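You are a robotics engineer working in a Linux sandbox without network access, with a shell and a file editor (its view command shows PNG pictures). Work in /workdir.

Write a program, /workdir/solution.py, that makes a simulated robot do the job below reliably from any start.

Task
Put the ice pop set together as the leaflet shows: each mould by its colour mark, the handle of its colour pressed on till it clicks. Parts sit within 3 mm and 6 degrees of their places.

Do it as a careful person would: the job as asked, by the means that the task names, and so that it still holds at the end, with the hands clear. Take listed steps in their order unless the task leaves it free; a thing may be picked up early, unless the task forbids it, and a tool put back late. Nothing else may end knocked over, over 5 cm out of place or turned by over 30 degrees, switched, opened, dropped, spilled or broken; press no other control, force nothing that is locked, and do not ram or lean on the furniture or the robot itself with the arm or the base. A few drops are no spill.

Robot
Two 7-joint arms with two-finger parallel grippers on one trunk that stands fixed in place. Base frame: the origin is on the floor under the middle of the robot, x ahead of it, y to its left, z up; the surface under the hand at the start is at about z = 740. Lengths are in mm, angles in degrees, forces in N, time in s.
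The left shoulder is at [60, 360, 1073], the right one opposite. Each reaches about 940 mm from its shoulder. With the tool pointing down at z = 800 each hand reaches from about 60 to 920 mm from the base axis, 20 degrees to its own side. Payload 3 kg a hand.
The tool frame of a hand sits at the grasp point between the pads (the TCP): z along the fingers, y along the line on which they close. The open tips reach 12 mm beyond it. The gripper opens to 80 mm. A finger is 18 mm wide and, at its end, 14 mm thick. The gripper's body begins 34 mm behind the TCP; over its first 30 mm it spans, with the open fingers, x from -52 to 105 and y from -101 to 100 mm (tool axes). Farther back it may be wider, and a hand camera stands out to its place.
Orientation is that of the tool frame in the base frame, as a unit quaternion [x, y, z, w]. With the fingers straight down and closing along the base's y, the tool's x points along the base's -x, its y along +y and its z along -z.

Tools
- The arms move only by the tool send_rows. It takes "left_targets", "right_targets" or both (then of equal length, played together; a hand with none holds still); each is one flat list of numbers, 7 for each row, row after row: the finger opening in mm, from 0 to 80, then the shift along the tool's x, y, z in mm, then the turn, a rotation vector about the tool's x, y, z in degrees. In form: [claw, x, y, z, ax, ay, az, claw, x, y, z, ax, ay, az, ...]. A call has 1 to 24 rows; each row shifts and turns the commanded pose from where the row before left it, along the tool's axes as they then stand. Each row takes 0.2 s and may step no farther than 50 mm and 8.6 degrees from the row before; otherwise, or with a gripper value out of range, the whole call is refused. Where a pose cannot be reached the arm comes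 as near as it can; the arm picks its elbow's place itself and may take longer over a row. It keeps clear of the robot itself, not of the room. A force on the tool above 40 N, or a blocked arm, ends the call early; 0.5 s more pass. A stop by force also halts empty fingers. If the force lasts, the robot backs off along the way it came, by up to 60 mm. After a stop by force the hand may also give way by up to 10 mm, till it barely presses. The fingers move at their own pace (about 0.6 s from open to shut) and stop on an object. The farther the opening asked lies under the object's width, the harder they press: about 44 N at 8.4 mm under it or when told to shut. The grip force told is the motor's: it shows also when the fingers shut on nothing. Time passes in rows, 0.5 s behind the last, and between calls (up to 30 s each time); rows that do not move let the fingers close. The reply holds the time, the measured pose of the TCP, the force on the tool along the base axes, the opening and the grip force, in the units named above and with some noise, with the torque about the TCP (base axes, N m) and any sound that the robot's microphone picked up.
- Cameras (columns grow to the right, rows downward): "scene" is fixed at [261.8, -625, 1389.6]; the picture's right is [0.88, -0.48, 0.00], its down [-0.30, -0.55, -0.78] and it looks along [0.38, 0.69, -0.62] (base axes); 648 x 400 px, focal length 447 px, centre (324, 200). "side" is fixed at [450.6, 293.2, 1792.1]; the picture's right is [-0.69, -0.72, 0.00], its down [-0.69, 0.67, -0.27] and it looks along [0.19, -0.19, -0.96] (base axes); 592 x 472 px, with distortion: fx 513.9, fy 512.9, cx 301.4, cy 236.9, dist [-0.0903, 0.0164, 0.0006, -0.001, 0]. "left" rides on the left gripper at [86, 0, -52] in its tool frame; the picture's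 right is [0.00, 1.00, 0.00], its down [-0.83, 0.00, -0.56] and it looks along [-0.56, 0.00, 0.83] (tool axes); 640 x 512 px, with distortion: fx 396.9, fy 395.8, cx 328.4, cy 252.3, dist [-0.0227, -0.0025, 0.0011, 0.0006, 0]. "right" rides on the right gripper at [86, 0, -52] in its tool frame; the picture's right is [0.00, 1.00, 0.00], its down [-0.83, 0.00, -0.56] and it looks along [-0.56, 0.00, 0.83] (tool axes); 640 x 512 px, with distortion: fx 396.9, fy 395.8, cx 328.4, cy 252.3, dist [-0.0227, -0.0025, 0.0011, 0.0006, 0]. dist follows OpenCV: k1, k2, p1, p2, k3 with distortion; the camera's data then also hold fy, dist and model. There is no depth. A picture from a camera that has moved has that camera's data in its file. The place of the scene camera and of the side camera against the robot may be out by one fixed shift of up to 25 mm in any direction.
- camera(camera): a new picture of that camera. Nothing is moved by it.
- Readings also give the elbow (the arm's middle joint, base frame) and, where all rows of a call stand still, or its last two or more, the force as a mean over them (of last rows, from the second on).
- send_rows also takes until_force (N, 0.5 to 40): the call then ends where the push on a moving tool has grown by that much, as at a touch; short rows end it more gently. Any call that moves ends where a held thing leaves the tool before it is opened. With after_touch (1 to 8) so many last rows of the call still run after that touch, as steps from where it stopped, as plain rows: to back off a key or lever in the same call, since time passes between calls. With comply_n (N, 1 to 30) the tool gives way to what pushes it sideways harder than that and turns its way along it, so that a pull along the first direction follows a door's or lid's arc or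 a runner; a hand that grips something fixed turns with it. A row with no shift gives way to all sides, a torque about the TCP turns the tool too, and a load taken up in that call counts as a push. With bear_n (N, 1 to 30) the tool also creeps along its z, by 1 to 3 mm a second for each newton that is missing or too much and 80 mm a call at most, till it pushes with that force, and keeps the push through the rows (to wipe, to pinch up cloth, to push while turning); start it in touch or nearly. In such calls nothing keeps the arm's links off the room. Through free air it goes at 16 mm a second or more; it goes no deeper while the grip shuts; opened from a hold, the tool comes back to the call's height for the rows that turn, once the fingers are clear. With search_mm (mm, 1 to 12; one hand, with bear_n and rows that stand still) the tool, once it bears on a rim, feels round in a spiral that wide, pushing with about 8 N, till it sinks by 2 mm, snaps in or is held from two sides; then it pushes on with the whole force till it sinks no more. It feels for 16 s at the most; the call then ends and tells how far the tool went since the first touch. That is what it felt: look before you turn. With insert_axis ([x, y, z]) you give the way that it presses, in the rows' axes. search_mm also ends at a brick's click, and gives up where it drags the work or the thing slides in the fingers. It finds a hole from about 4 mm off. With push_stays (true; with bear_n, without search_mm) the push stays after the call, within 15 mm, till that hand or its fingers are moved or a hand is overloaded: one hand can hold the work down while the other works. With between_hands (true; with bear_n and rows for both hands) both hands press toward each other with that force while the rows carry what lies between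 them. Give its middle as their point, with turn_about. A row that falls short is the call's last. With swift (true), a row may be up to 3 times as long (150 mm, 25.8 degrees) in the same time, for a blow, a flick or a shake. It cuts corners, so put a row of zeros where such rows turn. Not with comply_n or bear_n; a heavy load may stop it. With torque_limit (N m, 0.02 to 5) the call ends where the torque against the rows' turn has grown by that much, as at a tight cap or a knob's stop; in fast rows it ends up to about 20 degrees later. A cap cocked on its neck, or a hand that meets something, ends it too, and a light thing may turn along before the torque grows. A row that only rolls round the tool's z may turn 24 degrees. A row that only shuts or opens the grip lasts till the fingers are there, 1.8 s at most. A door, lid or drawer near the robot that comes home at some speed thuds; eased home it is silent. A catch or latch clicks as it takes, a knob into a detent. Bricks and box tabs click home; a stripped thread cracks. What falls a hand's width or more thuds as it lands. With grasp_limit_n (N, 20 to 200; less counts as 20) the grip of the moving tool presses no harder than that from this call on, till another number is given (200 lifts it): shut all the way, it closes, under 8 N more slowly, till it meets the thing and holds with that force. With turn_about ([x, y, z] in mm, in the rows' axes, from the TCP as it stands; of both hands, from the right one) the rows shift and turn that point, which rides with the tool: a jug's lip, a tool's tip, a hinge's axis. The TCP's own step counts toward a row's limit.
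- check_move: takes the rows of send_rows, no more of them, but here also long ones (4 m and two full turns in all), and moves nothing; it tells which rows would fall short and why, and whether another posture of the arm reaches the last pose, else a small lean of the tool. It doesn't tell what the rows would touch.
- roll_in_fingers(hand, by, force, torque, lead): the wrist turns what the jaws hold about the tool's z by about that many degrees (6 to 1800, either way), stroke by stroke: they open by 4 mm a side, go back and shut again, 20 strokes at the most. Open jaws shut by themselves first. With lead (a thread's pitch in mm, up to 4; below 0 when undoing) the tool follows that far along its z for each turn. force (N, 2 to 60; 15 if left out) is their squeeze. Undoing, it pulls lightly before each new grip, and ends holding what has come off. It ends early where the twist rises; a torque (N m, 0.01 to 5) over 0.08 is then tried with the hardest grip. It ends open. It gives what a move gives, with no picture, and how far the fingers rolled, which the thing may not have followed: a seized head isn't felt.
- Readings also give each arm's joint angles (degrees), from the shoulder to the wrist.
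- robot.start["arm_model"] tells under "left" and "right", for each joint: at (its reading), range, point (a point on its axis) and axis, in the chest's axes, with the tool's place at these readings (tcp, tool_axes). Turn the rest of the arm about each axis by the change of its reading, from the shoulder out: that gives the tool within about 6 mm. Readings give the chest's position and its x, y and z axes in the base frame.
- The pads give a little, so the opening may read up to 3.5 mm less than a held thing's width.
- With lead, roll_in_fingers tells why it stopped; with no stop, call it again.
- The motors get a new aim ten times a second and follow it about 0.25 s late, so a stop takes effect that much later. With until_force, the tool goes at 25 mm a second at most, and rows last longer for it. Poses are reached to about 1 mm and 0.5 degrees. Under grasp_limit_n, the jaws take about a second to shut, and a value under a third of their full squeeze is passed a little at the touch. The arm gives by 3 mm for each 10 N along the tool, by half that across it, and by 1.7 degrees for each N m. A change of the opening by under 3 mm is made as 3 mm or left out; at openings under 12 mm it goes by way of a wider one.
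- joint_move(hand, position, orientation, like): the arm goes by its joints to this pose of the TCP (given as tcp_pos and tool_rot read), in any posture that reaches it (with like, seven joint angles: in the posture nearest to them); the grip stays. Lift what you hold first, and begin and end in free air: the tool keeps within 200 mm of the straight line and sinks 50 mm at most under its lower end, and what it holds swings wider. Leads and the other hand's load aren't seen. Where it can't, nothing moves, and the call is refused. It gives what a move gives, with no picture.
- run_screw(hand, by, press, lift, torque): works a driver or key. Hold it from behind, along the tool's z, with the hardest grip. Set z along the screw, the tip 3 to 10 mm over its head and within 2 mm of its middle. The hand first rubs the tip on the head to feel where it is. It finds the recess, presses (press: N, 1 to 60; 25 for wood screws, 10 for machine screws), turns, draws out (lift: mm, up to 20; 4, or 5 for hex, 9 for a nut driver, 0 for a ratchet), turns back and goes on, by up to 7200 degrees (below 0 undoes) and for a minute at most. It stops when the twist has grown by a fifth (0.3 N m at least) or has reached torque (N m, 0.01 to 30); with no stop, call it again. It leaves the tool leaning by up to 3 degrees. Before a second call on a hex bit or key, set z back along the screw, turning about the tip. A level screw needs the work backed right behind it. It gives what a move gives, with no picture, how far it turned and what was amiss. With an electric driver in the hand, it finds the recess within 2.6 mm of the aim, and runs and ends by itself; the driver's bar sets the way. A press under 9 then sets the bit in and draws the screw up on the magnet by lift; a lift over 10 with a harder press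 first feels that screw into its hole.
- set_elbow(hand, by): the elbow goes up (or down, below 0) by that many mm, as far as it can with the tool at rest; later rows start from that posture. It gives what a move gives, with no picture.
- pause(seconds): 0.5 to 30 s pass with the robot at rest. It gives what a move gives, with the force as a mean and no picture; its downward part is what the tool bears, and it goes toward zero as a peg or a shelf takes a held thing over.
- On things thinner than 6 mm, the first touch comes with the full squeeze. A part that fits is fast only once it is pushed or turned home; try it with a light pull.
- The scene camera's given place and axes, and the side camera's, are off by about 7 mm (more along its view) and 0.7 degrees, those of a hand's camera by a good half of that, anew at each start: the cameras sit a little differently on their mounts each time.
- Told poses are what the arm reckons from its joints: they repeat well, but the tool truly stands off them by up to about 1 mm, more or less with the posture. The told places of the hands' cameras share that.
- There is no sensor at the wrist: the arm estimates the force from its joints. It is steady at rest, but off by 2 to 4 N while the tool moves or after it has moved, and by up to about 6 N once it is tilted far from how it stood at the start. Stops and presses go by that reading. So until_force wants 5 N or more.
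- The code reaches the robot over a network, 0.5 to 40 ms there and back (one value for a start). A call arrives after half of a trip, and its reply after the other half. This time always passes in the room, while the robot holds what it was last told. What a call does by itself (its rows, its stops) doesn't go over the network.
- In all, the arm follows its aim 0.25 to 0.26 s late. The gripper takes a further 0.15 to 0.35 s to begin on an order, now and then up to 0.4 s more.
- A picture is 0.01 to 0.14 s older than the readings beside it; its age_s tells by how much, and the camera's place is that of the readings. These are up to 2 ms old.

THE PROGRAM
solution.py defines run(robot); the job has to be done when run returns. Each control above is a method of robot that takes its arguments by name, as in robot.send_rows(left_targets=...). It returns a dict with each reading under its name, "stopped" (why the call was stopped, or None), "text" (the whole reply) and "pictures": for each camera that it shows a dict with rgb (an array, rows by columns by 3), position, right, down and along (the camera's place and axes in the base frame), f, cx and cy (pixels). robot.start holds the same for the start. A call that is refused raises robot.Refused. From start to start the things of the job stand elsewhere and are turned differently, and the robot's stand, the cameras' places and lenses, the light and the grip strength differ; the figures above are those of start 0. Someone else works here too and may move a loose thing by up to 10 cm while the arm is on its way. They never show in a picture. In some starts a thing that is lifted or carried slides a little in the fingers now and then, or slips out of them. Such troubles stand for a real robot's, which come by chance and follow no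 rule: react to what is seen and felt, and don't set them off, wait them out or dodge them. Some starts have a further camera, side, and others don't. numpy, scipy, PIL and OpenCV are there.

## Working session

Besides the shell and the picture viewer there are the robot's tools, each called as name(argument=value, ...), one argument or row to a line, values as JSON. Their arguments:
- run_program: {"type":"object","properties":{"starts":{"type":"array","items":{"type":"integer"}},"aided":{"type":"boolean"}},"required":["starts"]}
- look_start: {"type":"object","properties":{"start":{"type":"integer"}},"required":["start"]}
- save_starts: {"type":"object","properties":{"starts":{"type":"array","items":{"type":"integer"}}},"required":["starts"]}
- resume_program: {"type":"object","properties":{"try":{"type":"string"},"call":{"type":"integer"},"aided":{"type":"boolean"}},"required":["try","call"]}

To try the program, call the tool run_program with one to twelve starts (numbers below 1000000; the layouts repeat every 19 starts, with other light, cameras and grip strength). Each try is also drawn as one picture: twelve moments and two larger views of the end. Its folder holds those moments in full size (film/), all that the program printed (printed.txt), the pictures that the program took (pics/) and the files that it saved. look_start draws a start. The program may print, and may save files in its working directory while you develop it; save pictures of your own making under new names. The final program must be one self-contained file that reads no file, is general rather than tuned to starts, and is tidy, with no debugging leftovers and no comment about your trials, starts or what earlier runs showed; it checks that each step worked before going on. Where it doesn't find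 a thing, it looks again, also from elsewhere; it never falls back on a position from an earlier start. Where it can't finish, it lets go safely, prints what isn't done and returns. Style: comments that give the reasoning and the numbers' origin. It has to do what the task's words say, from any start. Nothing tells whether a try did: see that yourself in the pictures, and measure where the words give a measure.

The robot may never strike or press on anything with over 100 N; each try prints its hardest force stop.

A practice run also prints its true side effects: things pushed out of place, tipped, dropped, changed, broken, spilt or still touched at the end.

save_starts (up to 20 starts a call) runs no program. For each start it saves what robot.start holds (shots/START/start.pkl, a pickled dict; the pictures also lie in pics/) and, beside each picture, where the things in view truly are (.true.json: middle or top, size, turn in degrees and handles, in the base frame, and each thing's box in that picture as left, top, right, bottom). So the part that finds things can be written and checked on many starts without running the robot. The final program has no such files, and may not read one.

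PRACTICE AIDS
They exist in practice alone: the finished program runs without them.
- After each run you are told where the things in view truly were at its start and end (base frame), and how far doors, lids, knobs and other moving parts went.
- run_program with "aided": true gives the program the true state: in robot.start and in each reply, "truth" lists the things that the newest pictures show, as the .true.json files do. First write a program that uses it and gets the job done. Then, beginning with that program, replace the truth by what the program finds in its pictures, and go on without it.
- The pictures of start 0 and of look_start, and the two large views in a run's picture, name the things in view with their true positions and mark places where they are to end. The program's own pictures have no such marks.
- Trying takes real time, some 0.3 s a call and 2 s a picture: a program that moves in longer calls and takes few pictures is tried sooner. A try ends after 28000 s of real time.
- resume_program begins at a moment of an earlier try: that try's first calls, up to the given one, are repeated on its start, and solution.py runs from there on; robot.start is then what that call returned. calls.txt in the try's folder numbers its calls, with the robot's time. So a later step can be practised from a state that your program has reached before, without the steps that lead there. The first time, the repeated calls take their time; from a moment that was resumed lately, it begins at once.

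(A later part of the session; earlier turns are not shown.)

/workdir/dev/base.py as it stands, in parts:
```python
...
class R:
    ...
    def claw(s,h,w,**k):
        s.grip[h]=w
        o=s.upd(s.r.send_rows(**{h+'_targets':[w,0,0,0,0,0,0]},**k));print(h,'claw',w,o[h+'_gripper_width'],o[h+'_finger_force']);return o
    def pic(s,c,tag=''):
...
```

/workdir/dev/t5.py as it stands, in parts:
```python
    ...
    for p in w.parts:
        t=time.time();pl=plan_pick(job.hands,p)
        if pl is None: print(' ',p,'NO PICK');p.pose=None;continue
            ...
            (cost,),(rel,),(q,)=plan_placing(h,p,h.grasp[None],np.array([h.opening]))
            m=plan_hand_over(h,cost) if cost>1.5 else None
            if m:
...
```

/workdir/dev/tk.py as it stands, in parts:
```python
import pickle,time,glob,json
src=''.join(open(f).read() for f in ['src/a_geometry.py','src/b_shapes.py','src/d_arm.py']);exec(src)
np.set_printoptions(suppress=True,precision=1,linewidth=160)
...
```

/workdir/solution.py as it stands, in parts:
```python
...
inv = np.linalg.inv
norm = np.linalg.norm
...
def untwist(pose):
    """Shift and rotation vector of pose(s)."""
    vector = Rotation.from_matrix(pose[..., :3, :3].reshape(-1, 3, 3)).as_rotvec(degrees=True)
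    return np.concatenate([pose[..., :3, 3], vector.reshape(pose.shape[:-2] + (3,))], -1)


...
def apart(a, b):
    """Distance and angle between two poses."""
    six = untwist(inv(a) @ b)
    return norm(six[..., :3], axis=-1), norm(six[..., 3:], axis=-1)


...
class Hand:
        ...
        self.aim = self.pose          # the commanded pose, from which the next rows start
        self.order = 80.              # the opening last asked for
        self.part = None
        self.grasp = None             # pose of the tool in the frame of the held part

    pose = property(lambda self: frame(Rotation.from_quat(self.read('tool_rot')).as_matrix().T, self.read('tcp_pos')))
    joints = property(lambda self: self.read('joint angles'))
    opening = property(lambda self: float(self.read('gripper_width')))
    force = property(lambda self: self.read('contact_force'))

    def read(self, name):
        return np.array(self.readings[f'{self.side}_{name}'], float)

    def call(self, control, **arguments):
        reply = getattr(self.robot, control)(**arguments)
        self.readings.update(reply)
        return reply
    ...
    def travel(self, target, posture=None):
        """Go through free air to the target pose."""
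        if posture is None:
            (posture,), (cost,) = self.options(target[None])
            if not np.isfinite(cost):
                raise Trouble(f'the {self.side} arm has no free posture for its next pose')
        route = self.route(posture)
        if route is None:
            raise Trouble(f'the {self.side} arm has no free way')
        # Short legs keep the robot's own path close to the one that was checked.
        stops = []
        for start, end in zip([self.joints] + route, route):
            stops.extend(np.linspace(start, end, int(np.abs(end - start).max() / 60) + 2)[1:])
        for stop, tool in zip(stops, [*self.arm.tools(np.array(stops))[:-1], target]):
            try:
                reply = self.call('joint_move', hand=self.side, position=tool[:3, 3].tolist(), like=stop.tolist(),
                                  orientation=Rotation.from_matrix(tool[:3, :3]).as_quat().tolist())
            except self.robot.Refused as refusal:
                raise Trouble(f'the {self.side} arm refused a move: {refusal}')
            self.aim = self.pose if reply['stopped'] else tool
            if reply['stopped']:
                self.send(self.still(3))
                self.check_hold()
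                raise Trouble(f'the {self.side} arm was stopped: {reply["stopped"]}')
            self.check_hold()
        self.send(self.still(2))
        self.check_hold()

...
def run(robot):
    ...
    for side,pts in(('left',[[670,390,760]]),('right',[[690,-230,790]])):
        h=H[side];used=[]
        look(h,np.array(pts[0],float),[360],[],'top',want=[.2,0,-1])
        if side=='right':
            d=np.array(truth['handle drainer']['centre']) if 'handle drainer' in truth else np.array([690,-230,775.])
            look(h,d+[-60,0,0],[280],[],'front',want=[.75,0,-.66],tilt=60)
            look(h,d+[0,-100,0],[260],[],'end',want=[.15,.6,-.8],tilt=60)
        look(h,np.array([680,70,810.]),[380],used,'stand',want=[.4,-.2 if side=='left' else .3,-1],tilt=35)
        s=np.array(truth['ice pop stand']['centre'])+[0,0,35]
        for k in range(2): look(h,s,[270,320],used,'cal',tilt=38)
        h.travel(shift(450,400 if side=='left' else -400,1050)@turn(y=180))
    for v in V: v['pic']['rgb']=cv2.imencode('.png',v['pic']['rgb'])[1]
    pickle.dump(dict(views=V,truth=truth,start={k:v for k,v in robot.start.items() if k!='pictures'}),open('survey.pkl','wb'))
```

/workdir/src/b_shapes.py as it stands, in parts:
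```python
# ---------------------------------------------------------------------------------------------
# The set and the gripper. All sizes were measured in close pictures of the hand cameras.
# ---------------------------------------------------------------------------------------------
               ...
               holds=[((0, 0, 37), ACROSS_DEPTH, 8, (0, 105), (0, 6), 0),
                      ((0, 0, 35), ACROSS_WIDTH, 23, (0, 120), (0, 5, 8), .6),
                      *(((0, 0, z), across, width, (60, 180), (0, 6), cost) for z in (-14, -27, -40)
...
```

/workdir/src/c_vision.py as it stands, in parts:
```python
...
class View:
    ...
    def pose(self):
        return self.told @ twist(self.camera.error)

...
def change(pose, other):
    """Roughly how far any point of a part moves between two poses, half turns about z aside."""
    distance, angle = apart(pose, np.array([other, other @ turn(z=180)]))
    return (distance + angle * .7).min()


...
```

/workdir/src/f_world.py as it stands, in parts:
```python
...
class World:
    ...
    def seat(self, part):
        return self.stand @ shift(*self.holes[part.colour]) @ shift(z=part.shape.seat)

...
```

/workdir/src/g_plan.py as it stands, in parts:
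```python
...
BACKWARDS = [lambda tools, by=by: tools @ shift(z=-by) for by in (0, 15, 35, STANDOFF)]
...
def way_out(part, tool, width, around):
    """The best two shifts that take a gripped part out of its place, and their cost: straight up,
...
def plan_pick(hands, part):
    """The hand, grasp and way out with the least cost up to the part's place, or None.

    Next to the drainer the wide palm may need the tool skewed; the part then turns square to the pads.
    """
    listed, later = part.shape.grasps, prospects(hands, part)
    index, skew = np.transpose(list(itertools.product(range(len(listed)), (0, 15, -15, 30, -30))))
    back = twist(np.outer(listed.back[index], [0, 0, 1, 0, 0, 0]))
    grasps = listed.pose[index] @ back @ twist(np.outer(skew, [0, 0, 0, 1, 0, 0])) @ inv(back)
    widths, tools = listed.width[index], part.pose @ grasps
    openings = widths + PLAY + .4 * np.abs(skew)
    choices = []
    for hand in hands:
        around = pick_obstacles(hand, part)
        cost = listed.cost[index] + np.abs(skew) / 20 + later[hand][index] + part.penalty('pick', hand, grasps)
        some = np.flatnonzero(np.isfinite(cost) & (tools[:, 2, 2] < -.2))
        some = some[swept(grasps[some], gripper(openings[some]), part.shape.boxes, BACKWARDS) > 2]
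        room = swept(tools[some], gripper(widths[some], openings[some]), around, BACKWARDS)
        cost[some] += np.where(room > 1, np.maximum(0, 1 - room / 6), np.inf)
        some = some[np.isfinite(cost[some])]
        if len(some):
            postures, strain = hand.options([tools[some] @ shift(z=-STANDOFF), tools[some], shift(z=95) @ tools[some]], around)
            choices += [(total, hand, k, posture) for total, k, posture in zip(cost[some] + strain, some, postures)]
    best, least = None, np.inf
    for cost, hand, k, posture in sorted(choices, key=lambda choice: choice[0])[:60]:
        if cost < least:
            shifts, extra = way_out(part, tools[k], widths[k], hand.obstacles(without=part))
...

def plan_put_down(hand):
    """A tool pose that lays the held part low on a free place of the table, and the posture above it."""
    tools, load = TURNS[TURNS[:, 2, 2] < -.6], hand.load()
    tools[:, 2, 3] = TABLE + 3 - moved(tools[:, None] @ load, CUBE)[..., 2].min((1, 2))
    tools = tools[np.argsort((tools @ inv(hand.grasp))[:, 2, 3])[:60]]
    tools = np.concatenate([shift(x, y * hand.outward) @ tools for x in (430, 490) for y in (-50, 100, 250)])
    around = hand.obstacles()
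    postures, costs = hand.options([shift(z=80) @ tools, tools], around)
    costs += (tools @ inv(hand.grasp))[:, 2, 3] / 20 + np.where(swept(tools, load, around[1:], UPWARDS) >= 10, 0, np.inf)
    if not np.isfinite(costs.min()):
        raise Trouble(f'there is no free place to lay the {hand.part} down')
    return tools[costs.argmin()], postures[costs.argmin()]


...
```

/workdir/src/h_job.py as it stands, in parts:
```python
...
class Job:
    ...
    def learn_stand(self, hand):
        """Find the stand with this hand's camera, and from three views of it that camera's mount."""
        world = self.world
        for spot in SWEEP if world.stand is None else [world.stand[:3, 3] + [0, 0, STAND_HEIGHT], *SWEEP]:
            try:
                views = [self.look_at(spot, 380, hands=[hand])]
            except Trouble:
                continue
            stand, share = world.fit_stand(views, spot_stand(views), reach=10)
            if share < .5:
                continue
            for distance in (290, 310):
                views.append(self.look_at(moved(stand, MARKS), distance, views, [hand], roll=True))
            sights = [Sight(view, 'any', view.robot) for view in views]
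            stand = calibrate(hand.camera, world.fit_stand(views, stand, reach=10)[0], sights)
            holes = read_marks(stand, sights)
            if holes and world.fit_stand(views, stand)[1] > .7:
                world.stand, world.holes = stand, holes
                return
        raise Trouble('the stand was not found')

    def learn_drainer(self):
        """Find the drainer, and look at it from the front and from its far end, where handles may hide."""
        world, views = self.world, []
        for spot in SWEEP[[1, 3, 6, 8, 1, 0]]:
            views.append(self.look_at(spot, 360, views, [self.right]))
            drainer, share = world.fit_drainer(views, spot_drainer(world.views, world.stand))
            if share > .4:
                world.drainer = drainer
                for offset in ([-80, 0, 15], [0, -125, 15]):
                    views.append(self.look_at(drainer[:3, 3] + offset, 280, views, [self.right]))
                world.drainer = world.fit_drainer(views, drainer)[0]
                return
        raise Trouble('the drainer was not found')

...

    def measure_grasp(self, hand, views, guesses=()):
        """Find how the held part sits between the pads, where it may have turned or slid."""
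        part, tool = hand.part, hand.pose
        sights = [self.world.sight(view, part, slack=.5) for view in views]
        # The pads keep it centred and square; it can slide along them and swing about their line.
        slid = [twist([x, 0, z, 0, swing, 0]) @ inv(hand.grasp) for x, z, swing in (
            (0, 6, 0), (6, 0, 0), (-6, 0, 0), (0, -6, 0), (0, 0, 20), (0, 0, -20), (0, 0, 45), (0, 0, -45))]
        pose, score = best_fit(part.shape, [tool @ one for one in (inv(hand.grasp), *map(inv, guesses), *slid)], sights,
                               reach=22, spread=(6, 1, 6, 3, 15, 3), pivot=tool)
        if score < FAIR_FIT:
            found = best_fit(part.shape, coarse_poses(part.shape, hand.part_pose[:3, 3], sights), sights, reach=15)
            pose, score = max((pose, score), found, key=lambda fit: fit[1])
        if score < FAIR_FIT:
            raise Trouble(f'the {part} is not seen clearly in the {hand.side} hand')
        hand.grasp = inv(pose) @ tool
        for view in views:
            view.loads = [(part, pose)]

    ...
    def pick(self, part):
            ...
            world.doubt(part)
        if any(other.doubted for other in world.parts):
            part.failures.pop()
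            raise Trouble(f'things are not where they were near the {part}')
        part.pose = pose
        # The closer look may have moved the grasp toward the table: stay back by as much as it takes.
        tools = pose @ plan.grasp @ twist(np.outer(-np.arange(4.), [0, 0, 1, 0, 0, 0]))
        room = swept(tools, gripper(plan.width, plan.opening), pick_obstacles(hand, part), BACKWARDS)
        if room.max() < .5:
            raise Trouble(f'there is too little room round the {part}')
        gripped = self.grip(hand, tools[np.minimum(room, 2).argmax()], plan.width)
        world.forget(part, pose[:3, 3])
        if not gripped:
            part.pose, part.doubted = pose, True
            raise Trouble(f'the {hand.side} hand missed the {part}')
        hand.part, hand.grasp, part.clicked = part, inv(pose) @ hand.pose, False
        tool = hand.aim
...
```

```bash
cd /workdir && python - <<'E'
s=open('src/b_shapes.py').read()
s=s.replace("(0, 120), (0, 5, 8), .6)","(0, 120), (0, 5, 8, 10), .6)")
open('src/b_shapes.py','w').write(s)
s=open('src/g_plan.py').read()
s=s.replace("(0, 15, -15, 30, -30)","range(-32, 33, 8)")
s=s.replace("part.shape.boxes, BACKWARDS) > 2]","part.shape.boxes, BACKWARDS) > 1]")
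s=s.replace("np.where(room > 1, np.maximum(0, 1 - room / 6), np.inf)","np.where(room > .3, 2 * np.maximum(0, 1 - room / 6) ** 2, np.inf)")
open('src/g_plan.py','w').write(s)
s=open('src/h_job.py').read()
s=s.replace("if room.max() < .5:","if room.max() < -.5:")
open('src/h_job.py','w').write(s)
E
cat > dev/debug.py <<'E'


# ======================= development only =======================
import pickle,time,traceback
np.set_printoptions(suppress=True,precision=1,linewidth=220)
LOG=open('log.txt','w');REC=[];STATE={'clock':0,'n':0,'truth':{},'t0':time.time()}
def log(*a): print('[%4d %6.1f %4.0f]'%(STATE['n'],STATE['clock'],time.time()-STATE['t0']),*a,file=LOG,flush=True)
def _desc(g,w=0): return 'w%.0f p%s lean%.0f'%(w,g[:3,3].round(0),np.degrees(np.arccos(np.clip(-g[2,2],-1,1))))
def _err(part,pose):
    t=STATE['truth'].get(f'{part.colour} ice pop {part.shape.name}')
    if t is None or pose is None: return ''
    return 'TRUE-err %s tilt %.0f/%d'%(pose[:3,3]-t['centre'],np.degrees(np.arccos(np.clip(pose[2,2],-1,1))),t['tilt'])
class _Spy:
    def __init__(s,r): s.r=r;s.start=r.start;s.Refused=r.Refused;s.note(r.start)
    def note(s,o):
        for t in o.get('truth') or []:
            old=STATE['truth'].get(t['name']);STATE['truth'][t['name']]=t
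            if old and 'pop mould' not in t['name'] and 'pop handle' not in t['name'] and norm(np.subtract(old['centre'],t['centre']))>1.5: log('TRUE-moved',t['name'],old['centre'],t['centre'],old['yaw'],t['yaw'])
    def __getattr__(s,n):
        def f(**a):
            STATE['n']+=1
            try: o=getattr(s.r,n)(**a)
            except s.r.Refused as e: REC.append((n,str(e)));log('REFUSED',n,e);raise
            STATE['clock']=o.get('clock',STATE['clock']);s.note(o)
            REC.append((n,{k:({c:{x:y for x,y in p.items() if x!='rgb'} for c,p in v.items()} if k=='pictures' else v) for k,v in o.items()}))
            heard=[l for l in o['text'].splitlines() if 'heard' in l]
            if o['stopped'] or heard: log('   ..',n,[k for k in a if 'targets' in k] or a.get('hand'),'stopped:',o['stopped'],heard,o.get('left_contact_force'),o.get('right_contact_force'))
            return o
        return f
def _wrap(cls,name,before=None,after=None):
    f=getattr(cls,name) if cls else globals()[name]
    def g(*a,**k):
        if before: before(*a,**k)
        r=f(*a,**k)
        if after: after(r,*a,**k)
        return r
    setattr(cls,name,g) if cls else globals().__setitem__(name,g)
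_print=print
def print(*a,**k):
    if 'file' not in k: log('PRINT',*a)
    if 'file' in k or not str(a[0]).startswith('Trying'): _print(*a,**k)
_wrap(None,'best_fit',after=lambda r,sh,g,s,**k: (STATE.__setitem__('fit',r),log('      fit',sh.name,'views',len(s),'score %.2f'%r[1],'moved %.1f'%change(r[0],g[0]) if r[0] is not None else '')))
_wrap(World,'rest',after=lambda r,w,p,T: log('   rest',p,T[:3,3],'done' if p.done else '',_err(p,T),'off seat %s'%untwist(inv(w.seat(p))@T) if norm(w.seat(p)[:3,3]-T[:3,3])<30 else ''))
_wrap(World,'doubt',after=lambda r,w,p: log('   DOUBT',p,_err(p,p.pose)))
_wrap(World,'fit_stand',after=lambda r,w,v,s,**k: log('      stand share %.2f'%r[1],untwist(inv(s)@r[0]),'TRUE-err %s'%(r[0][:2,3]-STATE['truth']['ice pop stand']['centre'][:2]) if 'ice pop stand' in STATE['truth'] else ''))
_wrap(World,'fit_drainer',after=lambda r,w,v,s: log('      drainer share %.2f'%r[1],r[0][:2,3]))
_wrap(None,'calibrate',after=lambda r,c,*a: log('   camera error',c.error.round(2).tolist()))
_wrap(None,'plan_pick',after=lambda r,h,p: r and log('PICK',p,r.hand.side,_desc(r.square,r.width),'skew %.0f'%apart(r.square,r.grasp)[1],'cost %.1f'%r.cost,'out',r.way_out[0][:3,3]))
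_wrap(Job,'hand_over',before=lambda j,g,m: log('HANDOVER',g.part,'to',g.other.side,_desc(m.take.pose,m.take.width),'at',m.pose[:3,3]))
_wrap(Job,'place',before=lambda j,h,r,q: log('PLACE',h.part,h.side,_desc(h.grasp,h.opening),'gap %.0f'%(r[2,3]-70-h.part.shape.seat)))
_wrap(Job,'put_down',before=lambda j,h: log('PUTDOWN',h.part))
_wrap(Job,'find',before=lambda j,p,**k: log('FIND',p,p.near))
_wrap(Job,'grip',after=lambda r,j,h,t,w: log('   grip',r,'opening %.1f of %.0f'%(h.opening,w),'force',h.read('finger_force'),'at',untwist(inv(t)@h.pose),'F',h.read('contact_force')))
_wrap(Job,'press',after=lambda r,j,h,t: log('   press',r,untwist(inv(t)@h.pose)))
_wrap(Job,'measure_grasp',before=lambda j,h,*a: STATE.__setitem__('g',h.grasp),after=lambda r,j,h,*a: log('   grasp',h.side,'change',untwist(inv(h.grasp)@STATE['g']),_err(h.part,h.part_pose)))
_wrap(Hand,'photo',after=lambda r,h: log('      photo',h.side))
_wrap(Hand,'travel',after=lambda r,h,T,q: (np.abs(h.joints-q).max()>8 or apart(h.pose,T)[0]>2) and log('      travel off',h.side,h.joints-q,untwist(inv(T)@h.pose)))
_run=run
def run(robot):
    try: _run(_Spy(robot))
    except Exception: log(traceback.format_exc());_print(traceback.format_exc()[-600:])
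    finally:
        log('END');pickle.dump(({k:v for k,v in robot.start.items() if k!='pictures'},REC),open('rec.pkl','wb'))
E
cat > build.sh <<'E'
#!/bin/sh
# build.sh [final]
cd /workdir; cat src/[a-z]_*.py > solution.py
[ "$1" = final ] || cat dev/debug.py >> solution.py
python -m py_compile solution.py
E
chmod +x build.sh; ./build.sh
export OMP_NUM_THREADS=1 OPENBLAS_NUM_THREADS=1; (timeout 560 python dev/t5.py 0 4 > my/t0.txt 2>&1 & timeout 560 python dev/t5.py 5 2 > my/t1.txt 2>&1; wait); cat my/t0.txt my/t1.txt | grep -v 'tilt  [0-9] '
```

```text
runs/005_start1/survey.pkl [666.6  47.8] 1.0
  yellow mould   tilt 85 c1.4 L[w46 z38 lean75 sk0 out[ 0.  0. 55.]] place c0.8 gap26 t7
  orange mould   tilt 85 c1.3 L[w46 z38 lean75 sk0 out[ 0.  0. 55.]] place c0.8 gap26 t5
  red mould      tilt 84 c1.0 L[w46 z41 lean60 sk0 out[ 0.  0. 55.]] place c0.2 gap14 t4
  purple mould   tilt 84 c0.7 L[w46 z38 lean75 sk0 out[ 0.  0. 55.]] place c0.3 gap14 t5
  blue mould     tilt 84 c0.9 L[w46 z34 lean90 sk0 out[ 0.  0. 55.]] place c0.3 gap14 t5
  green mould    tilt 84 c0.7 L[w46 z38 lean75 sk0 out[ 0.  0. 55.]] place c0.3 gap14 t5
  orange handle  tilt109 c2.2 R[w12 z-43 lean120 sk8 out[ 0.  0. 55.]] -> L[w8 z37 lean0]@860 place c0.2 gap0 t6
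  purple handle  tilt106 c4.4 R[w10 z8 lean90 sk0 out[-22.  12.   5.]] -> L[w3 z-40 lean120]@860 -> R[w8 z37 lean0]@860 place c0.1 gap0 t11
runs/006_start18/survey.pkl [664.6  95.6] 48.0
  yellow mould   tilt 84 c1.6 R[w46 z44 lean45 sk0 out[ 0.  0. 55.]] place c0.2 gap14 t4
  orange mould   tilt 85 c1.9 L[w46 z41 lean60 sk8 out[ 0.  0. 55.]] place c0.8 gap14 t4
  red mould      tilt 85 c1.8 L[w46 z38 lean75 sk0 out[ 0.  0. 55.]] place c1.1 gap14 t3
  purple mould   tilt 83 c1.6 L[w46 z34 lean90 sk0 out[ 0.  0. 55.]] place c1.1 gap14 t4
  blue mould     tilt 82 c1.5 L[w46 z34 lean90 sk0 out[ 0.  0. 55.]] place c0.8 gap14 t4
  green mould    tilt 84 c1.0 L[w46 z34 lean90 sk0 out[ 0.  0. 55.]] place c0.6 gap14 t4
  orange handle  tilt104 c2.1 R[w12 z-40 lean120 sk0 out[-22.  12.   5.]] -> L[w8 z37 lean0]@860 place c0.1 gap0 t8
  purple handle  tilt106 c3.6 L[w12 z-12 lean75 sk0 out[-52.  30.   5.]] -> R[w23 z35 lean0]@860 place c0.1 gap0 t7
runs/006_start7/survey.pkl [636.5  66. ] 141.0
  yellow mould   tilt 84 c1.2 L[w46 z41 lean60 sk0 out[ 0.  0. 55.]] place c0.2 gap14 t5
  orange mould   tilt 85 c0.9 L[w46 z34 lean90 sk0 out[ 0.  0. 55.]] place c0.3 gap14 t5
  red mould      tilt 84 c1.2 L[w46 z41 lean60 sk0 out[ 0.  0. 55.]] place c0.2 gap14 t5
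  purple mould   tilt 84 c0.7 L[w46 z38 lean75 sk0 out[ 0.  0. 55.]] place c0.2 gap14 t5
  blue mould     tilt 84 c1.1 L[w46 z41 lean60 sk0 out[ 0.  0. 55.]] place c0.2 gap14 t5
  green mould    tilt 84 c1.5 L[w46 z41 lean60 sk0 out[ 0.  0. 55.]] place c0.5 gap20 t4
  orange handle  tilt110 c3.5 R[w23 z32 lean105 sk0 out[-4. -5. 55.]] -> L[w3 z-40 lean150]@860 -> R[w8 z37 lean0]@860 place c0.2 gap0 t9
  red handle     tilt108 c2.6 R[w12 z-43 lean120 sk8 out[15. -6. 52.]] -> L[w8 z37 lean0]@860 place c0.1 gap-0 t6
  green handle   tilt110 c3.5 L[w12 z-27 lean90 sk24 out[ 0.  0. 55.]] -> R[w8 z37 lean0]@860 place c0.2 gap-0 t5
runs/006_start2/survey.pkl [639.2  98.7] 3.0
  yellow mould   tilt 84 c0.7 L[w46 z38 lean75 sk0 out[ 0.  0. 55.]] place c0.3 gap14 t8
  orange mould   tilt 83 c1.3 L[w46 z41 lean60 sk0 out[ 0.  0. 55.]] place c0.3 gap14 t5
  red mould      tilt 85 c1.2 L[w46 z38 lean75 sk0 out[ 0.  0. 55.]] place c0.8 gap26 t4
  purple mould   tilt 84 c0.7 L[w46 z38 lean75 sk0 out[ 0.  0. 55.]] place c0.3 gap14 t5
  blue mould     tilt 85 c0.8 L[w46 z34 lean90 sk0 out[ 0.  0. 55.]] place c0.3 gap14 t4
  green mould    tilt 84 c0.7 L[w46 z34 lean90 sk0 out[ 0.  0. 55.]] place c0.3 gap14 t4
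  purple handle  tilt110 c4.9 L[w10 z8 lean90 sk8 out[-22.  12.   5.]] -> R[w3 z-40 lean120]@860 -> L[w8 z37 lean0]@860 place c0.2 gap0 t10
  green handle   tilt106 c3.8 R[w10 z8 lean90 sk16 out[ 0.  0. 55.]] -> L[w8 z37 lean0]@860 place c0.1 gap0 t6
runs/006_start6/survey.pkl [690.  130.2] 24.0
  yellow mould   tilt 84 c0.9 L[w46 z38 lean75 sk0 out[ 0.  0. 55.]] place c0.4 gap14 t3
  orange mould   tilt 84 c0.8 L[w46 z38 lean75 sk0 out[ 0.  0. 55.]] place c0.4 gap14 t4
  red mould      tilt 84 c0.9 L[w46 z34 lean90 sk0 out[ 0.  0. 55.]] place c0.5 gap14 t4
  purple mould   tilt 84 c1.1 L[w46 z41 lean60 sk0 out[ 0.  0. 55.]] place c0.5 gap20 t4
  blue mould     tilt 85 c3.4 L[w46 z2 lean90 sk0 out[ 0.  0. 55.]] -> R[w46 z34 lean0]@860 place c0.2 gap14 t10
  green mould    tilt 84 c1.5 L[w46 z41 lean60 sk0 out[ 0.  0. 55.]] place c0.6 gap20 t5
  orange handle  tilt102 c1.9 R[w12 z-40 lean120 sk0 out[-16.   8.  52.]] -> L[w8 z37 lean0]@860 place c0.1 gap0 t7
  red handle     tilt113 c1.5 R[w3 z-27 lean120 sk0 out[ 0.  0. 55.]] -> L[w8 z37 lean0]@860 place c0.1 gap-0 t8
  purple handle  tilt106 c3.6 L[w23 z32 lean105 sk0 out[ 0.  0. 55.]] -> R[w12 z-14 lean120]@860 -> L[w8 z37 lean0]@860 place c0.1 gap0 t8
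runs/006_start8/survey.pkl [678.4 136. ] 43.0
  yellow mould   tilt 84 c1.9 L[w46 z38 lean75 sk0 out[ 0.  0. 55.]] place c1.2 gap26 t5
  orange mould   tilt 84 c1.9 L[w46 z41 lean60 sk8 out[ 0.  0. 55.]] place c0.5 gap14 t4
  red mould      tilt 86 c2.5 L[w46 z38 lean75 sk0 out[ 0.  0. 55.]] place c1.0 gap26 t3
  purple mould   tilt 84 c1.5 L[w46 z34 lean90 sk0 out[ 0.  0. 55.]] place c0.7 gap14 t5
  blue mould NO PICK
  green mould    tilt 84 c1.0 L[w46 z34 lean90 sk0 out[ 0.  0. 55.]] place c0.5 gap14 t4
  orange handle  tilt106 c2.3 R[w12 z-43 lean120 sk8 out[ 0.  0. 55.]] -> L[w8 z37 lean0]@860 place c0.1 gap0 t5
  red handle     tilt106 c3.6 R[w10 z8 lean90 sk8 out[ 0.  0. 55.]] -> L[w8 z37 lean0]@860 place c0.1 gap0 t5
  purple handle  tilt106 c1.9 R[w12 z-27 lean120 sk0 out[-52.  -7.  16.]] -> L[w8 z37 lean0]@860 place c0.1 gap0 t8
```

run_program(
  starts=[1,7,0],
  aided=true,
)

```text
start 1: the program ran to its end; ended at 874 s after 525 calls; force stops 0; side effects: none; picture: runs/007_start1/film.png
truly, at the start (base frame, mm): ice pop stand middle [666.0, 49.0, 775.0], turned -179.0 degrees; red ice pop mould middle [605.0, 358.0, 758.0], turned -99.0 degrees; orange ice pop mould middle [730.0, 419.0, 758.0], turned -99.0 degrees; yellow ice pop mould middle [592.0, 279.0, 758.0], turned -99.0 degrees; green ice pop mould middle [705.0, 261.0, 758.0], turned -99.0 degrees; blue ice pop mould middle [617.0, 437.0, 758.0], turned -99.0 degrees; purple ice pop mould middle [717.0, 340.0, 758.0], turned -99.0 degrees; red ice pop handle middle [727.0, -285.0, 803.0], turned -85.0 degrees; orange ice pop handle middle [608.0, -336.0, 762.0], turned -129.0 degrees; yellow ice pop handle middle [713.0, -126.0, 803.0], turned -85.0 degrees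; green ice pop handle middle [650.0, -212.0, 803.0], turned -85.0 degrees; blue ice pop handle middle [720.0, -205.0, 803.0], turned -85.0 degrees; purple ice pop handle middle [590.0, -101.0, 759.0], turned -139.0 degrees; handle drainer middle [685.0, -208.0, 773.0], turned -85.0 degrees; mould tray middle [661.0, 349.0, 747.0], turned -99.0 degrees; pop leaflet middle [938.0, 95.0, 873.0], turned -93.0 degrees
truly, at the end (base frame, mm): ice pop stand middle [666.0, 49.0, 775.0], turned -179.0 degrees; red ice pop mould middle [739.0, 22.0, 793.0], turned 1.0 degrees; orange ice pop mould middle [666.0, 20.0, 793.0], turned 1.0 degrees; yellow ice pop mould middle [594.0, 18.0, 793.0], turned 1.0 degrees; green ice pop mould middle [737.0, 80.0, 793.0], turned -178.0 degrees; blue ice pop mould middle [666.0, 79.0, 793.0], turned 1.0 degrees; purple ice pop mould middle [594.0, 76.0, 793.0], turned 1.0 degrees; red ice pop handle middle [739.0, 22.0, 829.0], turned 1.0 degrees; orange ice pop handle middle [666.0, 20.0, 829.0], turned -179.0 degrees; yellow ice pop handle middle [594.0, 18.0, 829.0], turned -179.0 degrees; green ice pop handle middle [737.0, 80.0, 829.0], turned 2.0 degrees; blue ice pop handle middle [720.0, -205.0, 803.0], turned -85.0 degrees; purple ice pop handle middle [594.0, 76.0, 829.0], turned 1.0 degrees; mould tray middle [661.0, 349.0, 747.0], turned -99.0 degrees; handle drainer middle [685.0, -208.0, 773.0], turned -85.0 degrees
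Not in place: blue mould, blue handle.

start 7: the program ran to its end; ended at 930 s after 603 calls; force stops 0; side effects: none; picture: runs/007_start7/film.png
truly, at the start (base frame, mm): ice pop stand middle [636.0, 66.0, 775.0], turned 141.0 degrees; red ice pop mould middle [580.0, 354.0, 758.0], turned -82.0 degrees; orange ice pop mould middle [681.0, 449.0, 758.0], turned -82.0 degrees; yellow ice pop mould middle [591.0, 274.0, 758.0], turned -82.0 degrees; green ice pop mould middle [704.0, 290.0, 758.0], turned -82.0 degrees; blue ice pop mould middle [568.0, 433.0, 758.0], turned -82.0 degrees; purple ice pop mould middle [692.0, 370.0, 758.0], turned -82.0 degrees; red ice pop handle middle [732.0, -403.0, 762.0], turned -64.0 degrees; orange ice pop handle middle [615.0, -403.0, 762.0], turned -85.0 degrees; yellow ice pop handle middle [698.0, -136.0, 802.0], turned 67.0 degrees; green ice pop handle middle [581.0, -264.0, 762.0], turned -172.0 degrees; blue ice pop handle middle [713.0, -262.0, 803.0], turned -90.0 degrees; purple ice pop handle middle [643.0, -182.0, 803.0], turned -90.0 degrees; handle drainer middle [678.0, -262.0, 773.0], turned -90.0 degrees; mould tray middle [636.0, 361.0, 747.0], turned -82.0 degrees
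truly, at the end (base frame, mm): ice pop stand middle [637.0, 67.0, 775.0], turned 141.0 degrees; red ice pop mould middle [674.0, -1.0, 793.0], turned -39.0 degrees; orange ice pop mould middle [525.0, -58.0, 754.0], turned -99.0 degrees; yellow ice pop mould middle [564.0, 89.0, 793.0], turned 140.0 degrees; green ice pop mould middle [711.0, 43.0, 793.0], turned 141.0 degrees; blue ice pop mould middle [656.0, 89.0, 793.0], turned 141.0 degrees; purple ice pop mould middle [600.0, 135.0, 793.0], turned -39.0 degrees; red ice pop handle middle [674.0, -1.0, 829.0], turned 140.0 degrees; orange ice pop handle middle [615.0, -403.0, 762.0], turned -85.0 degrees; yellow ice pop handle middle [564.0, 89.0, 829.0], turned 141.0 degrees; green ice pop handle middle [711.0, 43.0, 829.0], turned 141.0 degrees; blue ice pop handle middle [713.0, -262.0, 803.0], turned -90.0 degrees; purple ice pop handle middle [600.0, 135.0, 829.0], turned -39.0 degrees; mould tray middle [636.0, 362.0, 747.0], turned -82.0 degrees; handle drainer middle [678.0, -262.0, 773.0], turned -90.0 degrees
Not in place: orange mould, blue mould, orange handle, blue handle.

start 0: the program ran to its end; ended at 1532 s after 947 calls; force stops 0; side effects: none; picture: runs/007_start0/film.png
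truly, at the start (base frame, mm): ice pop stand middle [696.0, 73.0, 775.0], turned 73.0 degrees; red ice pop mould middle [623.0, 376.0, 758.0], turned -79.0 degrees; orange ice pop mould middle [720.0, 476.0, 758.0], turned -79.0 degrees; yellow ice pop mould middle [637.0, 298.0, 758.0], turned -79.0 degrees; green ice pop mould middle [749.0, 318.0, 758.0], turned -79.0 degrees; blue ice pop mould middle [608.0, 455.0, 758.0], turned -79.0 degrees; purple ice pop mould middle [735.0, 397.0, 758.0], turned -79.0 degrees; red ice pop handle middle [713.0, -292.0, 803.0], turned -90.0 degrees; orange ice pop handle middle [598.0, -345.0, 759.0], turned -107.0 degrees; yellow ice pop handle middle [713.0, -132.0, 803.0], turned -90.0 degrees; green ice pop handle middle [643.0, -212.0, 803.0], turned -90.0 degrees; blue ice pop handle middle [713.0, -212.0, 803.0], turned -90.0 degrees; purple ice pop handle middle [609.0, -125.0, 763.0], turned -159.0 degrees; handle drainer middle [678.0, -212.0, 773.0], turned -90.0 degrees; mould tray middle [679.0, 387.0, 747.0], turned -79.0 degrees
truly, at the end (base frame, mm): ice pop stand middle [696.0, 73.0, 775.0], turned 73.0 degrees; red ice pop mould middle [648.0, 13.0, 793.0], turned 74.0 degrees; orange ice pop mould middle [669.0, 81.0, 793.0], turned -107.0 degrees; yellow ice pop mould middle [690.0, 151.0, 793.0], turned 73.0 degrees; green ice pop mould middle [704.0, -5.0, 793.0], turned 73.0 degrees; blue ice pop mould middle [725.0, 65.0, 793.0], turned -107.0 degrees; purple ice pop mould middle [745.0, 134.0, 793.0], turned -107.0 degrees; red ice pop handle middle [398.0, 235.0, 761.0], turned 69.0 degrees; orange ice pop handle middle [669.0, 81.0, 829.0], turned -106.0 degrees; yellow ice pop handle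 middle [690.0, 151.0, 829.0], turned -107.0 degrees; green ice pop handle middle [704.0, -5.0, 829.0], turned 73.0 degrees; blue ice pop handle middle [725.0, 65.0, 829.0], turned -107.0 degrees; purple ice pop handle middle [745.0, 134.0, 829.0], turned 73.0 degrees; mould tray middle [679.0, 387.0, 747.0], turned -79.0 degrees; handle drainer middle [677.0, -212.0, 773.0], turned -90.0 degrees
Not in place: red handle.
```

```bash
cd /workdir && cut -c1-200 runs/007_start1/log.txt | grep -v photo | head -130
```

```text
[   6    6.9    8]       stand share 0.94 [-0.2 -0.7 -0.1  0.   0.   0.8] TRUE-err [1.3 2.8]
[  15   19.4   17]       stand share 0.50 [ 2.  -6.8  0.1  0.   0.  -0. ] TRUE-err [ 3.4 -4. ]
[  15   19.4   17]    camera error [-0.88, -3.54, -0.95, 0.05, 0.1, 0.12]
[  15   19.4   17]       stand share 0.92 [-0.   0.  -0.1  0.   0.  -0. ] TRUE-err [ 0.5 -0.9]
[  27   33.6   30]       stand share 0.91 [ 1.1 -0.  -0.1 -0.   0.  -0.9] TRUE-err [-2.4 -4. ]
[  35   44.9   39]       stand share 0.43 [ 0.   1.5 -0.1 -0.  -0.  -0.1] TRUE-err [-2.4 -2.5]
[  35   44.9   39]    camera error [2.78, -4.68, -2.67, -0.13, 0.04, 0.12]
[  35   44.9   39]       stand share 0.89 [ 0.1  0.1 -0.  -0.  -0.  -0. ] TRUE-err [-0.2  0.5]
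[  38   48.2   44]       drainer share 0.22 [933.1 124.9]
[  41   53.2   49]       drainer share 0.93 [ 685.7 -207.7]
[  50   64.9   57]       drainer share 0.91 [ 686.  -207.5]
[  50   64.9   62]       fit mould views 6 score 0.93 moved 12.4
[  50   64.9   62]    rest yellow mould [592.6 278.9 758.4]  TRUE-err [ 0.6 -0.1  0.4] tilt 84/84 
[  50   64.9   63]       fit mould views 4 score 0.95 moved 13.8
[  50   64.9   63]    rest orange mould [730.6 418.1 758.6]  TRUE-err [ 0.6 -0.9  0.6] tilt 84/84 
[  50   64.9   64]       fit mould views 5 score 0.93 moved 5.5
[  50   64.9   64]    rest red mould [605.6 357.8 758. ]  TRUE-err [ 0.6 -0.2  0. ] tilt 85/84 
[  50   64.9   65]       fit mould views 7 score 0.92 moved 5.3
[  50   64.9   65]    rest purple mould [718.4 340.3 757.5]  TRUE-err [ 1.4  0.3 -0.5] tilt 84/84 
[  50   64.9   67]       fit mould views 4 score 0.82 moved 7.0
[  50   64.9   68]       fit mould views 7 score 0.45 moved 13.7
[  50   64.9   69]       fit mould views 4 score 0.82 moved 12.7
[  50   64.9   69]    rest blue mould [618.3 436.8 758.9]  TRUE-err [ 1.3 -0.2  0.9] tilt 83/84 
[  50   64.9   70]       fit mould views 8 score 0.93 moved 5.1
[  50   64.9   70]    rest green mould [705.7 261.6 756.6]  TRUE-err [ 0.7  0.6 -1.4] tilt 84/84 
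[  50   64.9   71]       fit handle views 8 score 0.98 moved 4.6
[  50   64.9   71]    rest yellow handle [ 713.1 -125.3  803.5]  TRUE-err [0.1 0.7 0.5] tilt 0/0 
[  50   64.9   73]       fit handle views 6 score 0.96 moved 3.1
[  50   64.9   73]    rest orange handle [ 608.2 -335.1  761.7]  TRUE-err [ 0.2  0.9 -0.3] tilt 109/109 
[  50   64.9   75]       fit handle views 6 score 0.95 moved 2.6
[  50   64.9   75]    rest red handle [ 727.3 -284.4  803.2]  TRUE-err [0.3 0.6 0.2] tilt 0/0 
[  50   64.9   78]       fit handle views 9 score 0.93 moved 13.8
[  50   64.9   78]    rest purple handle [ 590.6 -100.7  758.7]  TRUE-err [ 0.6  0.3 -0.3] tilt 106/106 
[  50   64.9   79]       fit handle views 7 score 0.77 moved 2.3
[  50   64.9   80]       fit handle views 10 score 0.01 moved 70.0
[  50   64.9   80]    rest blue handle [ 720.7 -204.6  802.9]  TRUE-err [ 0.7  0.4 -0.1] tilt 1/0 
[  50   64.9   82]       fit handle views 8 score 0.96 moved 5.2
[  50   64.9   82]    rest green handle [ 650.4 -210.7  803. ]  TRUE-err [ 0.4  1.3 -0. ] tilt 0/0 
[  50   64.9   92] PICK yellow mould left w46 p[ 0. 14. 38.] lean75 skew 0 cost 1.5 out [ 0.  0. 55.]
[  57  100.6  106]       fit mould views 1 score 0.99 moved 5.0
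[  59  105.3  109]    grip True opening 45.3 of 46 force 34.3 at [-0.1  0.1 -0.8 -0.1  0.   0.2] F [ 0.6 -0.9 -0.4]
[  62  109.4  113]       fit mould views 1 score 0.95 moved 1.8
[  62  109.4  113]    grasp left change [-0.7 -0.7  0.3  0.4 -0.7 -0.5] TRUE-err [ 1.7 -1.4 -0.4] tilt 85/84
[  62  109.4  113] PLACE yellow mould left w45 p[-1. 14. 38.] lean76 gap 26
[  67  114.8  118]       fit mould views 1 score 0.91 moved 5.5
[  67  114.8  118]    grasp left change [ 0.7 -0.7 -0.7 -0.1  3.8 -0.2] TRUE-err [ 1.1 -3.   1. ] tilt 4/1
[  67  114.8  119]       stand share 1.00 [ 2.4 -2.3  0.  -0.  -0.  -0.4] TRUE-err [ 2.2 -1.9]
[  69  119.1  122]    .. send_rows ['left_targets'] stopped: stopped in row 12 (left hand): the force on the tool changed by as much as was asked; the commanded pose now lies on the row's line, as far
[  71  122.2  124] PRINT Trying anew: the yellow mould did not go home.
[  71  122.2  124] PLACE yellow mould left w45 p[-2. 14. 38.] lean72 gap 20
[  74  123.7  126]       fit mould views 1 score 0.89 moved 0.7
[  74  123.7  126]    grasp left change [ 0.2 -0.4  0.2 -0.7 -0.1 -0.3] TRUE-err [ 1.  -2.9 -0.1] tilt 1/4
[  74  123.7  126]       stand share 0.98 [-0.2 -0.3  0.  -0.  -0.   0.2] TRUE-err [ 2.  -2.1]
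[  80  134.2  133]       fit mould views 1 score 1.00 moved 1.1
[  80  134.2  133]    rest yellow mould [596.7  17.  792.8] done TRUE-err [ 1.7 -1.  -0.2] tilt 0/0 off seat [ 0.3  0.  -0.1  0.3  0.2 -1. ]
[  80  134.2  136] PICK orange mould left w46 p[ 0. 12. 41.] lean60 skew 0 cost 1.0 out [ 0.  0. 55.]
[  86  143.6  141]       fit mould views 1 score 1.00 moved 2.5
[  88  148.1  143]    grip True opening 45.3 of 46 force 34.0 at [-0.1 -0.4  0.1 -0.1 -0.   0. ] F [0.6 0.  0.6]
[  91  152.1  147]       fit mould views 1 score 0.97 moved 2.1
[  91  152.1  147]    grasp left change [-0.9 -1.4  0.   0.2  0.8 -0.7] TRUE-err [ 1.4 -1.7 -0.6] tilt 84/84
[  91  152.1  147] PLACE orange mould left w45 p[-1. 14. 43.] lean59 gap 14
[  96  159.3  153]       fit mould views 1 score 0.92 moved 1.7
[  96  159.3  153]    grasp left change [ 1.4 -0.5 -0.6 -0.1  0.1 -0.1] TRUE-err [ 1.7 -1.2 -0.6] tilt 0/1
[  96  159.3  153]       stand share 1.00 [ 0.1  0.8 -0.1  0.   0.  -0.1] TRUE-err [ 2.1 -1.3]
[ 102  169.5  160]       fit mould views 1 score 1.00 moved 1.0
[ 102  169.5  160]    rest orange mould [668.   18.5 792.7] done TRUE-err [ 2.  -1.5 -0.3] tilt 1/0 off seat [-0.4 -0.2 -0.   0.4 -0.5  0.4]
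[ 102  169.5  163] PICK red mould left w46 p[ 0. 14. 38.] lean75 skew 0 cost 1.3 out [ 0.  0. 55.]
[ 107  178.2  168]       fit mould views 1 score 0.99 moved 4.2
[ 109  182.7  170]    grip True opening 45.3 of 46 force 34.1 at [-0.  -0.5 -0.2 -0.1 -0.1  0.1] F [ 1.1 -0.7 -0.6]
[ 112  186.5  174]       fit mould views 1 score 0.95 moved 2.0
[ 112  186.5  174]    grasp left change [-0.8 -1.2  0.7  0.3 -0.5 -0.6] TRUE-err [ 2.4 -1.2 -1.1] tilt 85/84
[ 112  186.5  175] PLACE red mould left w45 p[-1. 14. 39.] lean75 gap 26
[ 117  191.8  180]       fit mould views 1 score 0.92 moved 5.8
[ 117  191.8  180]    grasp left change [ 0.8 -0.8 -1.1 -1.   4.  -1.3] TRUE-err [ 1.3 -2.8  0.2] tilt 4/1
[ 117  191.8  180]       stand share 0.93 [ 0.3 -0.2 -0.   0.  -0.  -0.3] TRUE-err [ 2.5 -1.5]
[ 123  201.5  188]       fit mould views 1 score 0.98 moved 1.4
[ 123  201.5  188]    rest red mould [740.1  19.4 793.5] done TRUE-err [ 2.1 -1.6  0.5] tilt 0/0 off seat [-0.5  0.5  0.8 -0.4  0.2  0.3]
[ 123  201.5  192] PICK purple mould left w46 p[ 0. 14. 38.] lean75 skew 0 cost 0.7 out [ 0.  0. 55.]
[ 128  210.4  197]       fit mould views 1 score 0.97 moved 2.1
[ 130  215.1  200]    grip True opening 45.3 of 46 force 33.9 at [-0.1  0.  -0.1  0.1  0.2 -0.1] F [0.5 0.4 0.8]
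[ 133  218.9  204]       fit mould views 1 score 0.75 moved 3.8
[ 133  218.9  204]    grasp left change [-1.3 -0.8 -0.8  0.3  3.1  0.6] TRUE-err [ 1.2 -1.3 -2.1] tilt 81/84
[ 133  218.9  204] PLACE purple mould left w45 p[-1. 12. 39.] lean72 gap 14
[ 138  224.4  210]       fit mould views 1 score 0.90 moved 3.1
[ 138  224.4  210]    grasp left change [ 1.8 -0.8  0.1 -1.1  0.2 -1.3] TRUE-err [ 1.  -3.1  0.4] tilt 1/3
[ 138  224.4  210]       stand share 0.99 [-1.1 -1.2 -0.1  0.   0.   0.6] TRUE-err [ 1.4 -2.7]
[ 144  234.8  218]       fit mould views 1 score 0.91 moved 1.2
[ 144  234.8  218]    rest purple mould [595.4  74.6 792.9] done TRUE-err [ 2.4 -1.4 -0.1] tilt 1/0 off seat [ 0.5  0.4  0.2 -0.6 -0.1 -0.3]
[ 144  234.8  222] PICK blue mould left w46 p[ 0. 14. 38.] lean75 skew 0 cost 0.7 out [ 0.  0. 55.]
[ 149  243.4  226]       fit mould views 1 score 0.95 moved 5.4
[ 151  247.9  229]    grip True opening 45.3 of 46 force 34.1 at [ 0.6 -0.3  0.2 -0.2  0.  -0.3] F [ 0.2 -0.4 -0.4]
[ 154  251.9  233]       fit mould views 1 score 0.91 moved 1.4
[ 154  251.9  233]    grasp left change [ 0.  -1.1  0.4 -0.2 -0.6 -0.3] TRUE-err [ 2.3 -1.3 -0.8] tilt 85/84
[ 154  251.9  233] PLACE blue mould left w45 p[-1. 14. 38.] lean76 gap 14
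[ 159  257.3  240]       fit mould views 1 score 0.82 moved 5.4
[ 159  257.3  240]    grasp left change [ 0.9 -1.1 -0.7 -0.7  3.6 -1. ] TRUE-err [ 1.2 -3.4  0. ] tilt 4/0
[ 159  257.3  240]       stand share 0.95 [ 0.3  0.5 -0.2  0.   0.  -0.1] TRUE-err [ 1.7 -2.1]
[ 165  268.3  249]       fit mould views 1 score 0.77 moved 6.4
[ 165  268.3  249]    rest blue mould [667.8  76.1 788.5] done TRUE-err [ 2.8 -1.9 -4.5] tilt 1/0 off seat [ 0.5  0.2 -4.  -1.2 -0.1 -3.2]
[ 165  268.3  252] PICK green mould left w46 p[ 0. 14. 38.] lean75 skew 0 cost 0.7 out [ 0.  0. 55.]
[ 170  277.0  258]       fit mould views 1 score 0.98 moved 3.3
[ 172  281.3  261]    grip True opening 45.3 of 46 force 34.2 at [ 0.2 -0.3  0.1 -0.1  0.   0.3] F [ 1.3 -1.2 -0.3]
[ 175  285.2  266]       fit mould views 1 score 0.84 moved 4.5
[ 175  285.2  266]    grasp left change [-1.1 -1.1 -0.4  0.8  3.5 -0.1] TRUE-err [ 1.1 -1.6 -2.7] tilt 81/84
[ 175  285.2  266] PLACE green mould left w45 p[-1. 13. 39.] lean72 gap 14
[ 180  290.4  272]       fit mould views 1 score 0.93 moved 2.8
[ 180  290.4  272]    grasp left change [ 1.6 -0.9 -0.1 -1.3 -0.2 -1.1] TRUE-err [ 1.2 -3.4  0. ] tilt 1/4
[ 180  290.4  272]       stand share 0.89 [ 0.2  0.8  0.  -0.  -0.  -0.1] TRUE-err [ 1.8 -1.3]
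[ 182  295.0  277]    .. send_rows ['left_targets'] stopped: stopped in row 13 (left hand): the force on the tool changed by as much as was asked; the commanded pose now lies on the row's line, as far
[ 184  298.0  280] PRINT Trying anew: the green mould did not go home.
[ 184  298.0  280] PLACE green mould left w45 p[-2. 13. 37.] lean72 gap 14
[ 187  299.5  283]       fit mould views 1 score 0.92 moved 0.4
[ 187  299.5  283]    grasp left change [-0.1 -0.2 -0.3  0.1 -0.1 -0.1] TRUE-err [ 0.5 -3.   0.1] tilt 0/4
[ 187  299.5  283]       stand share 0.85 [-0.4  0.2  0.  -0.  -0.  -0.1] TRUE-err [ 1.4 -1.2]
[ 189  303.9  287]    .. send_rows ['left_targets'] stopped: stopped in row 13 (left hand): the force on the tool changed by as much as was asked; the commanded pose now lies on the row's line, as far
[ 191  307.0  290] PRINT Trying anew: the green mould did not go home.
[ 191  307.0  292] PLACE green mould left w45 p[-2. 13. 37.] lean72 gap 14
[ 194  311.0  297]       fit mould views 1 score 0.92 moved 0.8
[ 194  311.0  297]    grasp left change [ 0.1 -0.2  0.   0.3 -0.2  0.3] TRUE-err [ 1.1 -3.5 -0. ] tilt 0/3
[ 194  311.0  297]       stand share 0.89 [ 0.4  0.   0.1 -0.  -0.   0.1] TRUE-err [ 1.8 -1.2]
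[ 196  315.5  301]    .. send_rows ['left_targets'] stopped: stopped in row 13 (left hand): the force on the tool changed by as much as was asked; the commanded pose now lies on the row's line, as far
[ 198  318.5  304] PRINT Trying anew: the green mould did not go home.
[ 198  318.5  309] HANDOVER green mould to right w23 p[  0.   0. -32.] lean120 at [ 530. -130.  860.]
[ 207  333.5  325]       fit mould views 2 score 0.62 moved 5.7
[ 207  333.5  326]       fit mould views 2 score 0.70 moved 7.0
[ 207  333.5  326] PRINT Trying anew: the green mould is not seen clearly in the left hand.
[ 207  333.5  331] HANDOVER green mould to right w23 p[  0.   0. -32.] lean120 at [530. 130. 860.]
[ 218  354.2  351]    DOUBT orange mould TRUE-err [ 2.2 -1.1 -0.3] tilt 0/0
[ 219  354.2  352]       fit mould views 2 score 0.86 moved 5.0
[ 219  354.2  352]    grasp left change [ 0.3  1.8 -0.1  0.3 -3.4  0.9] TRUE-err [-0.1 -0.5  0. ] tilt 128/128
```

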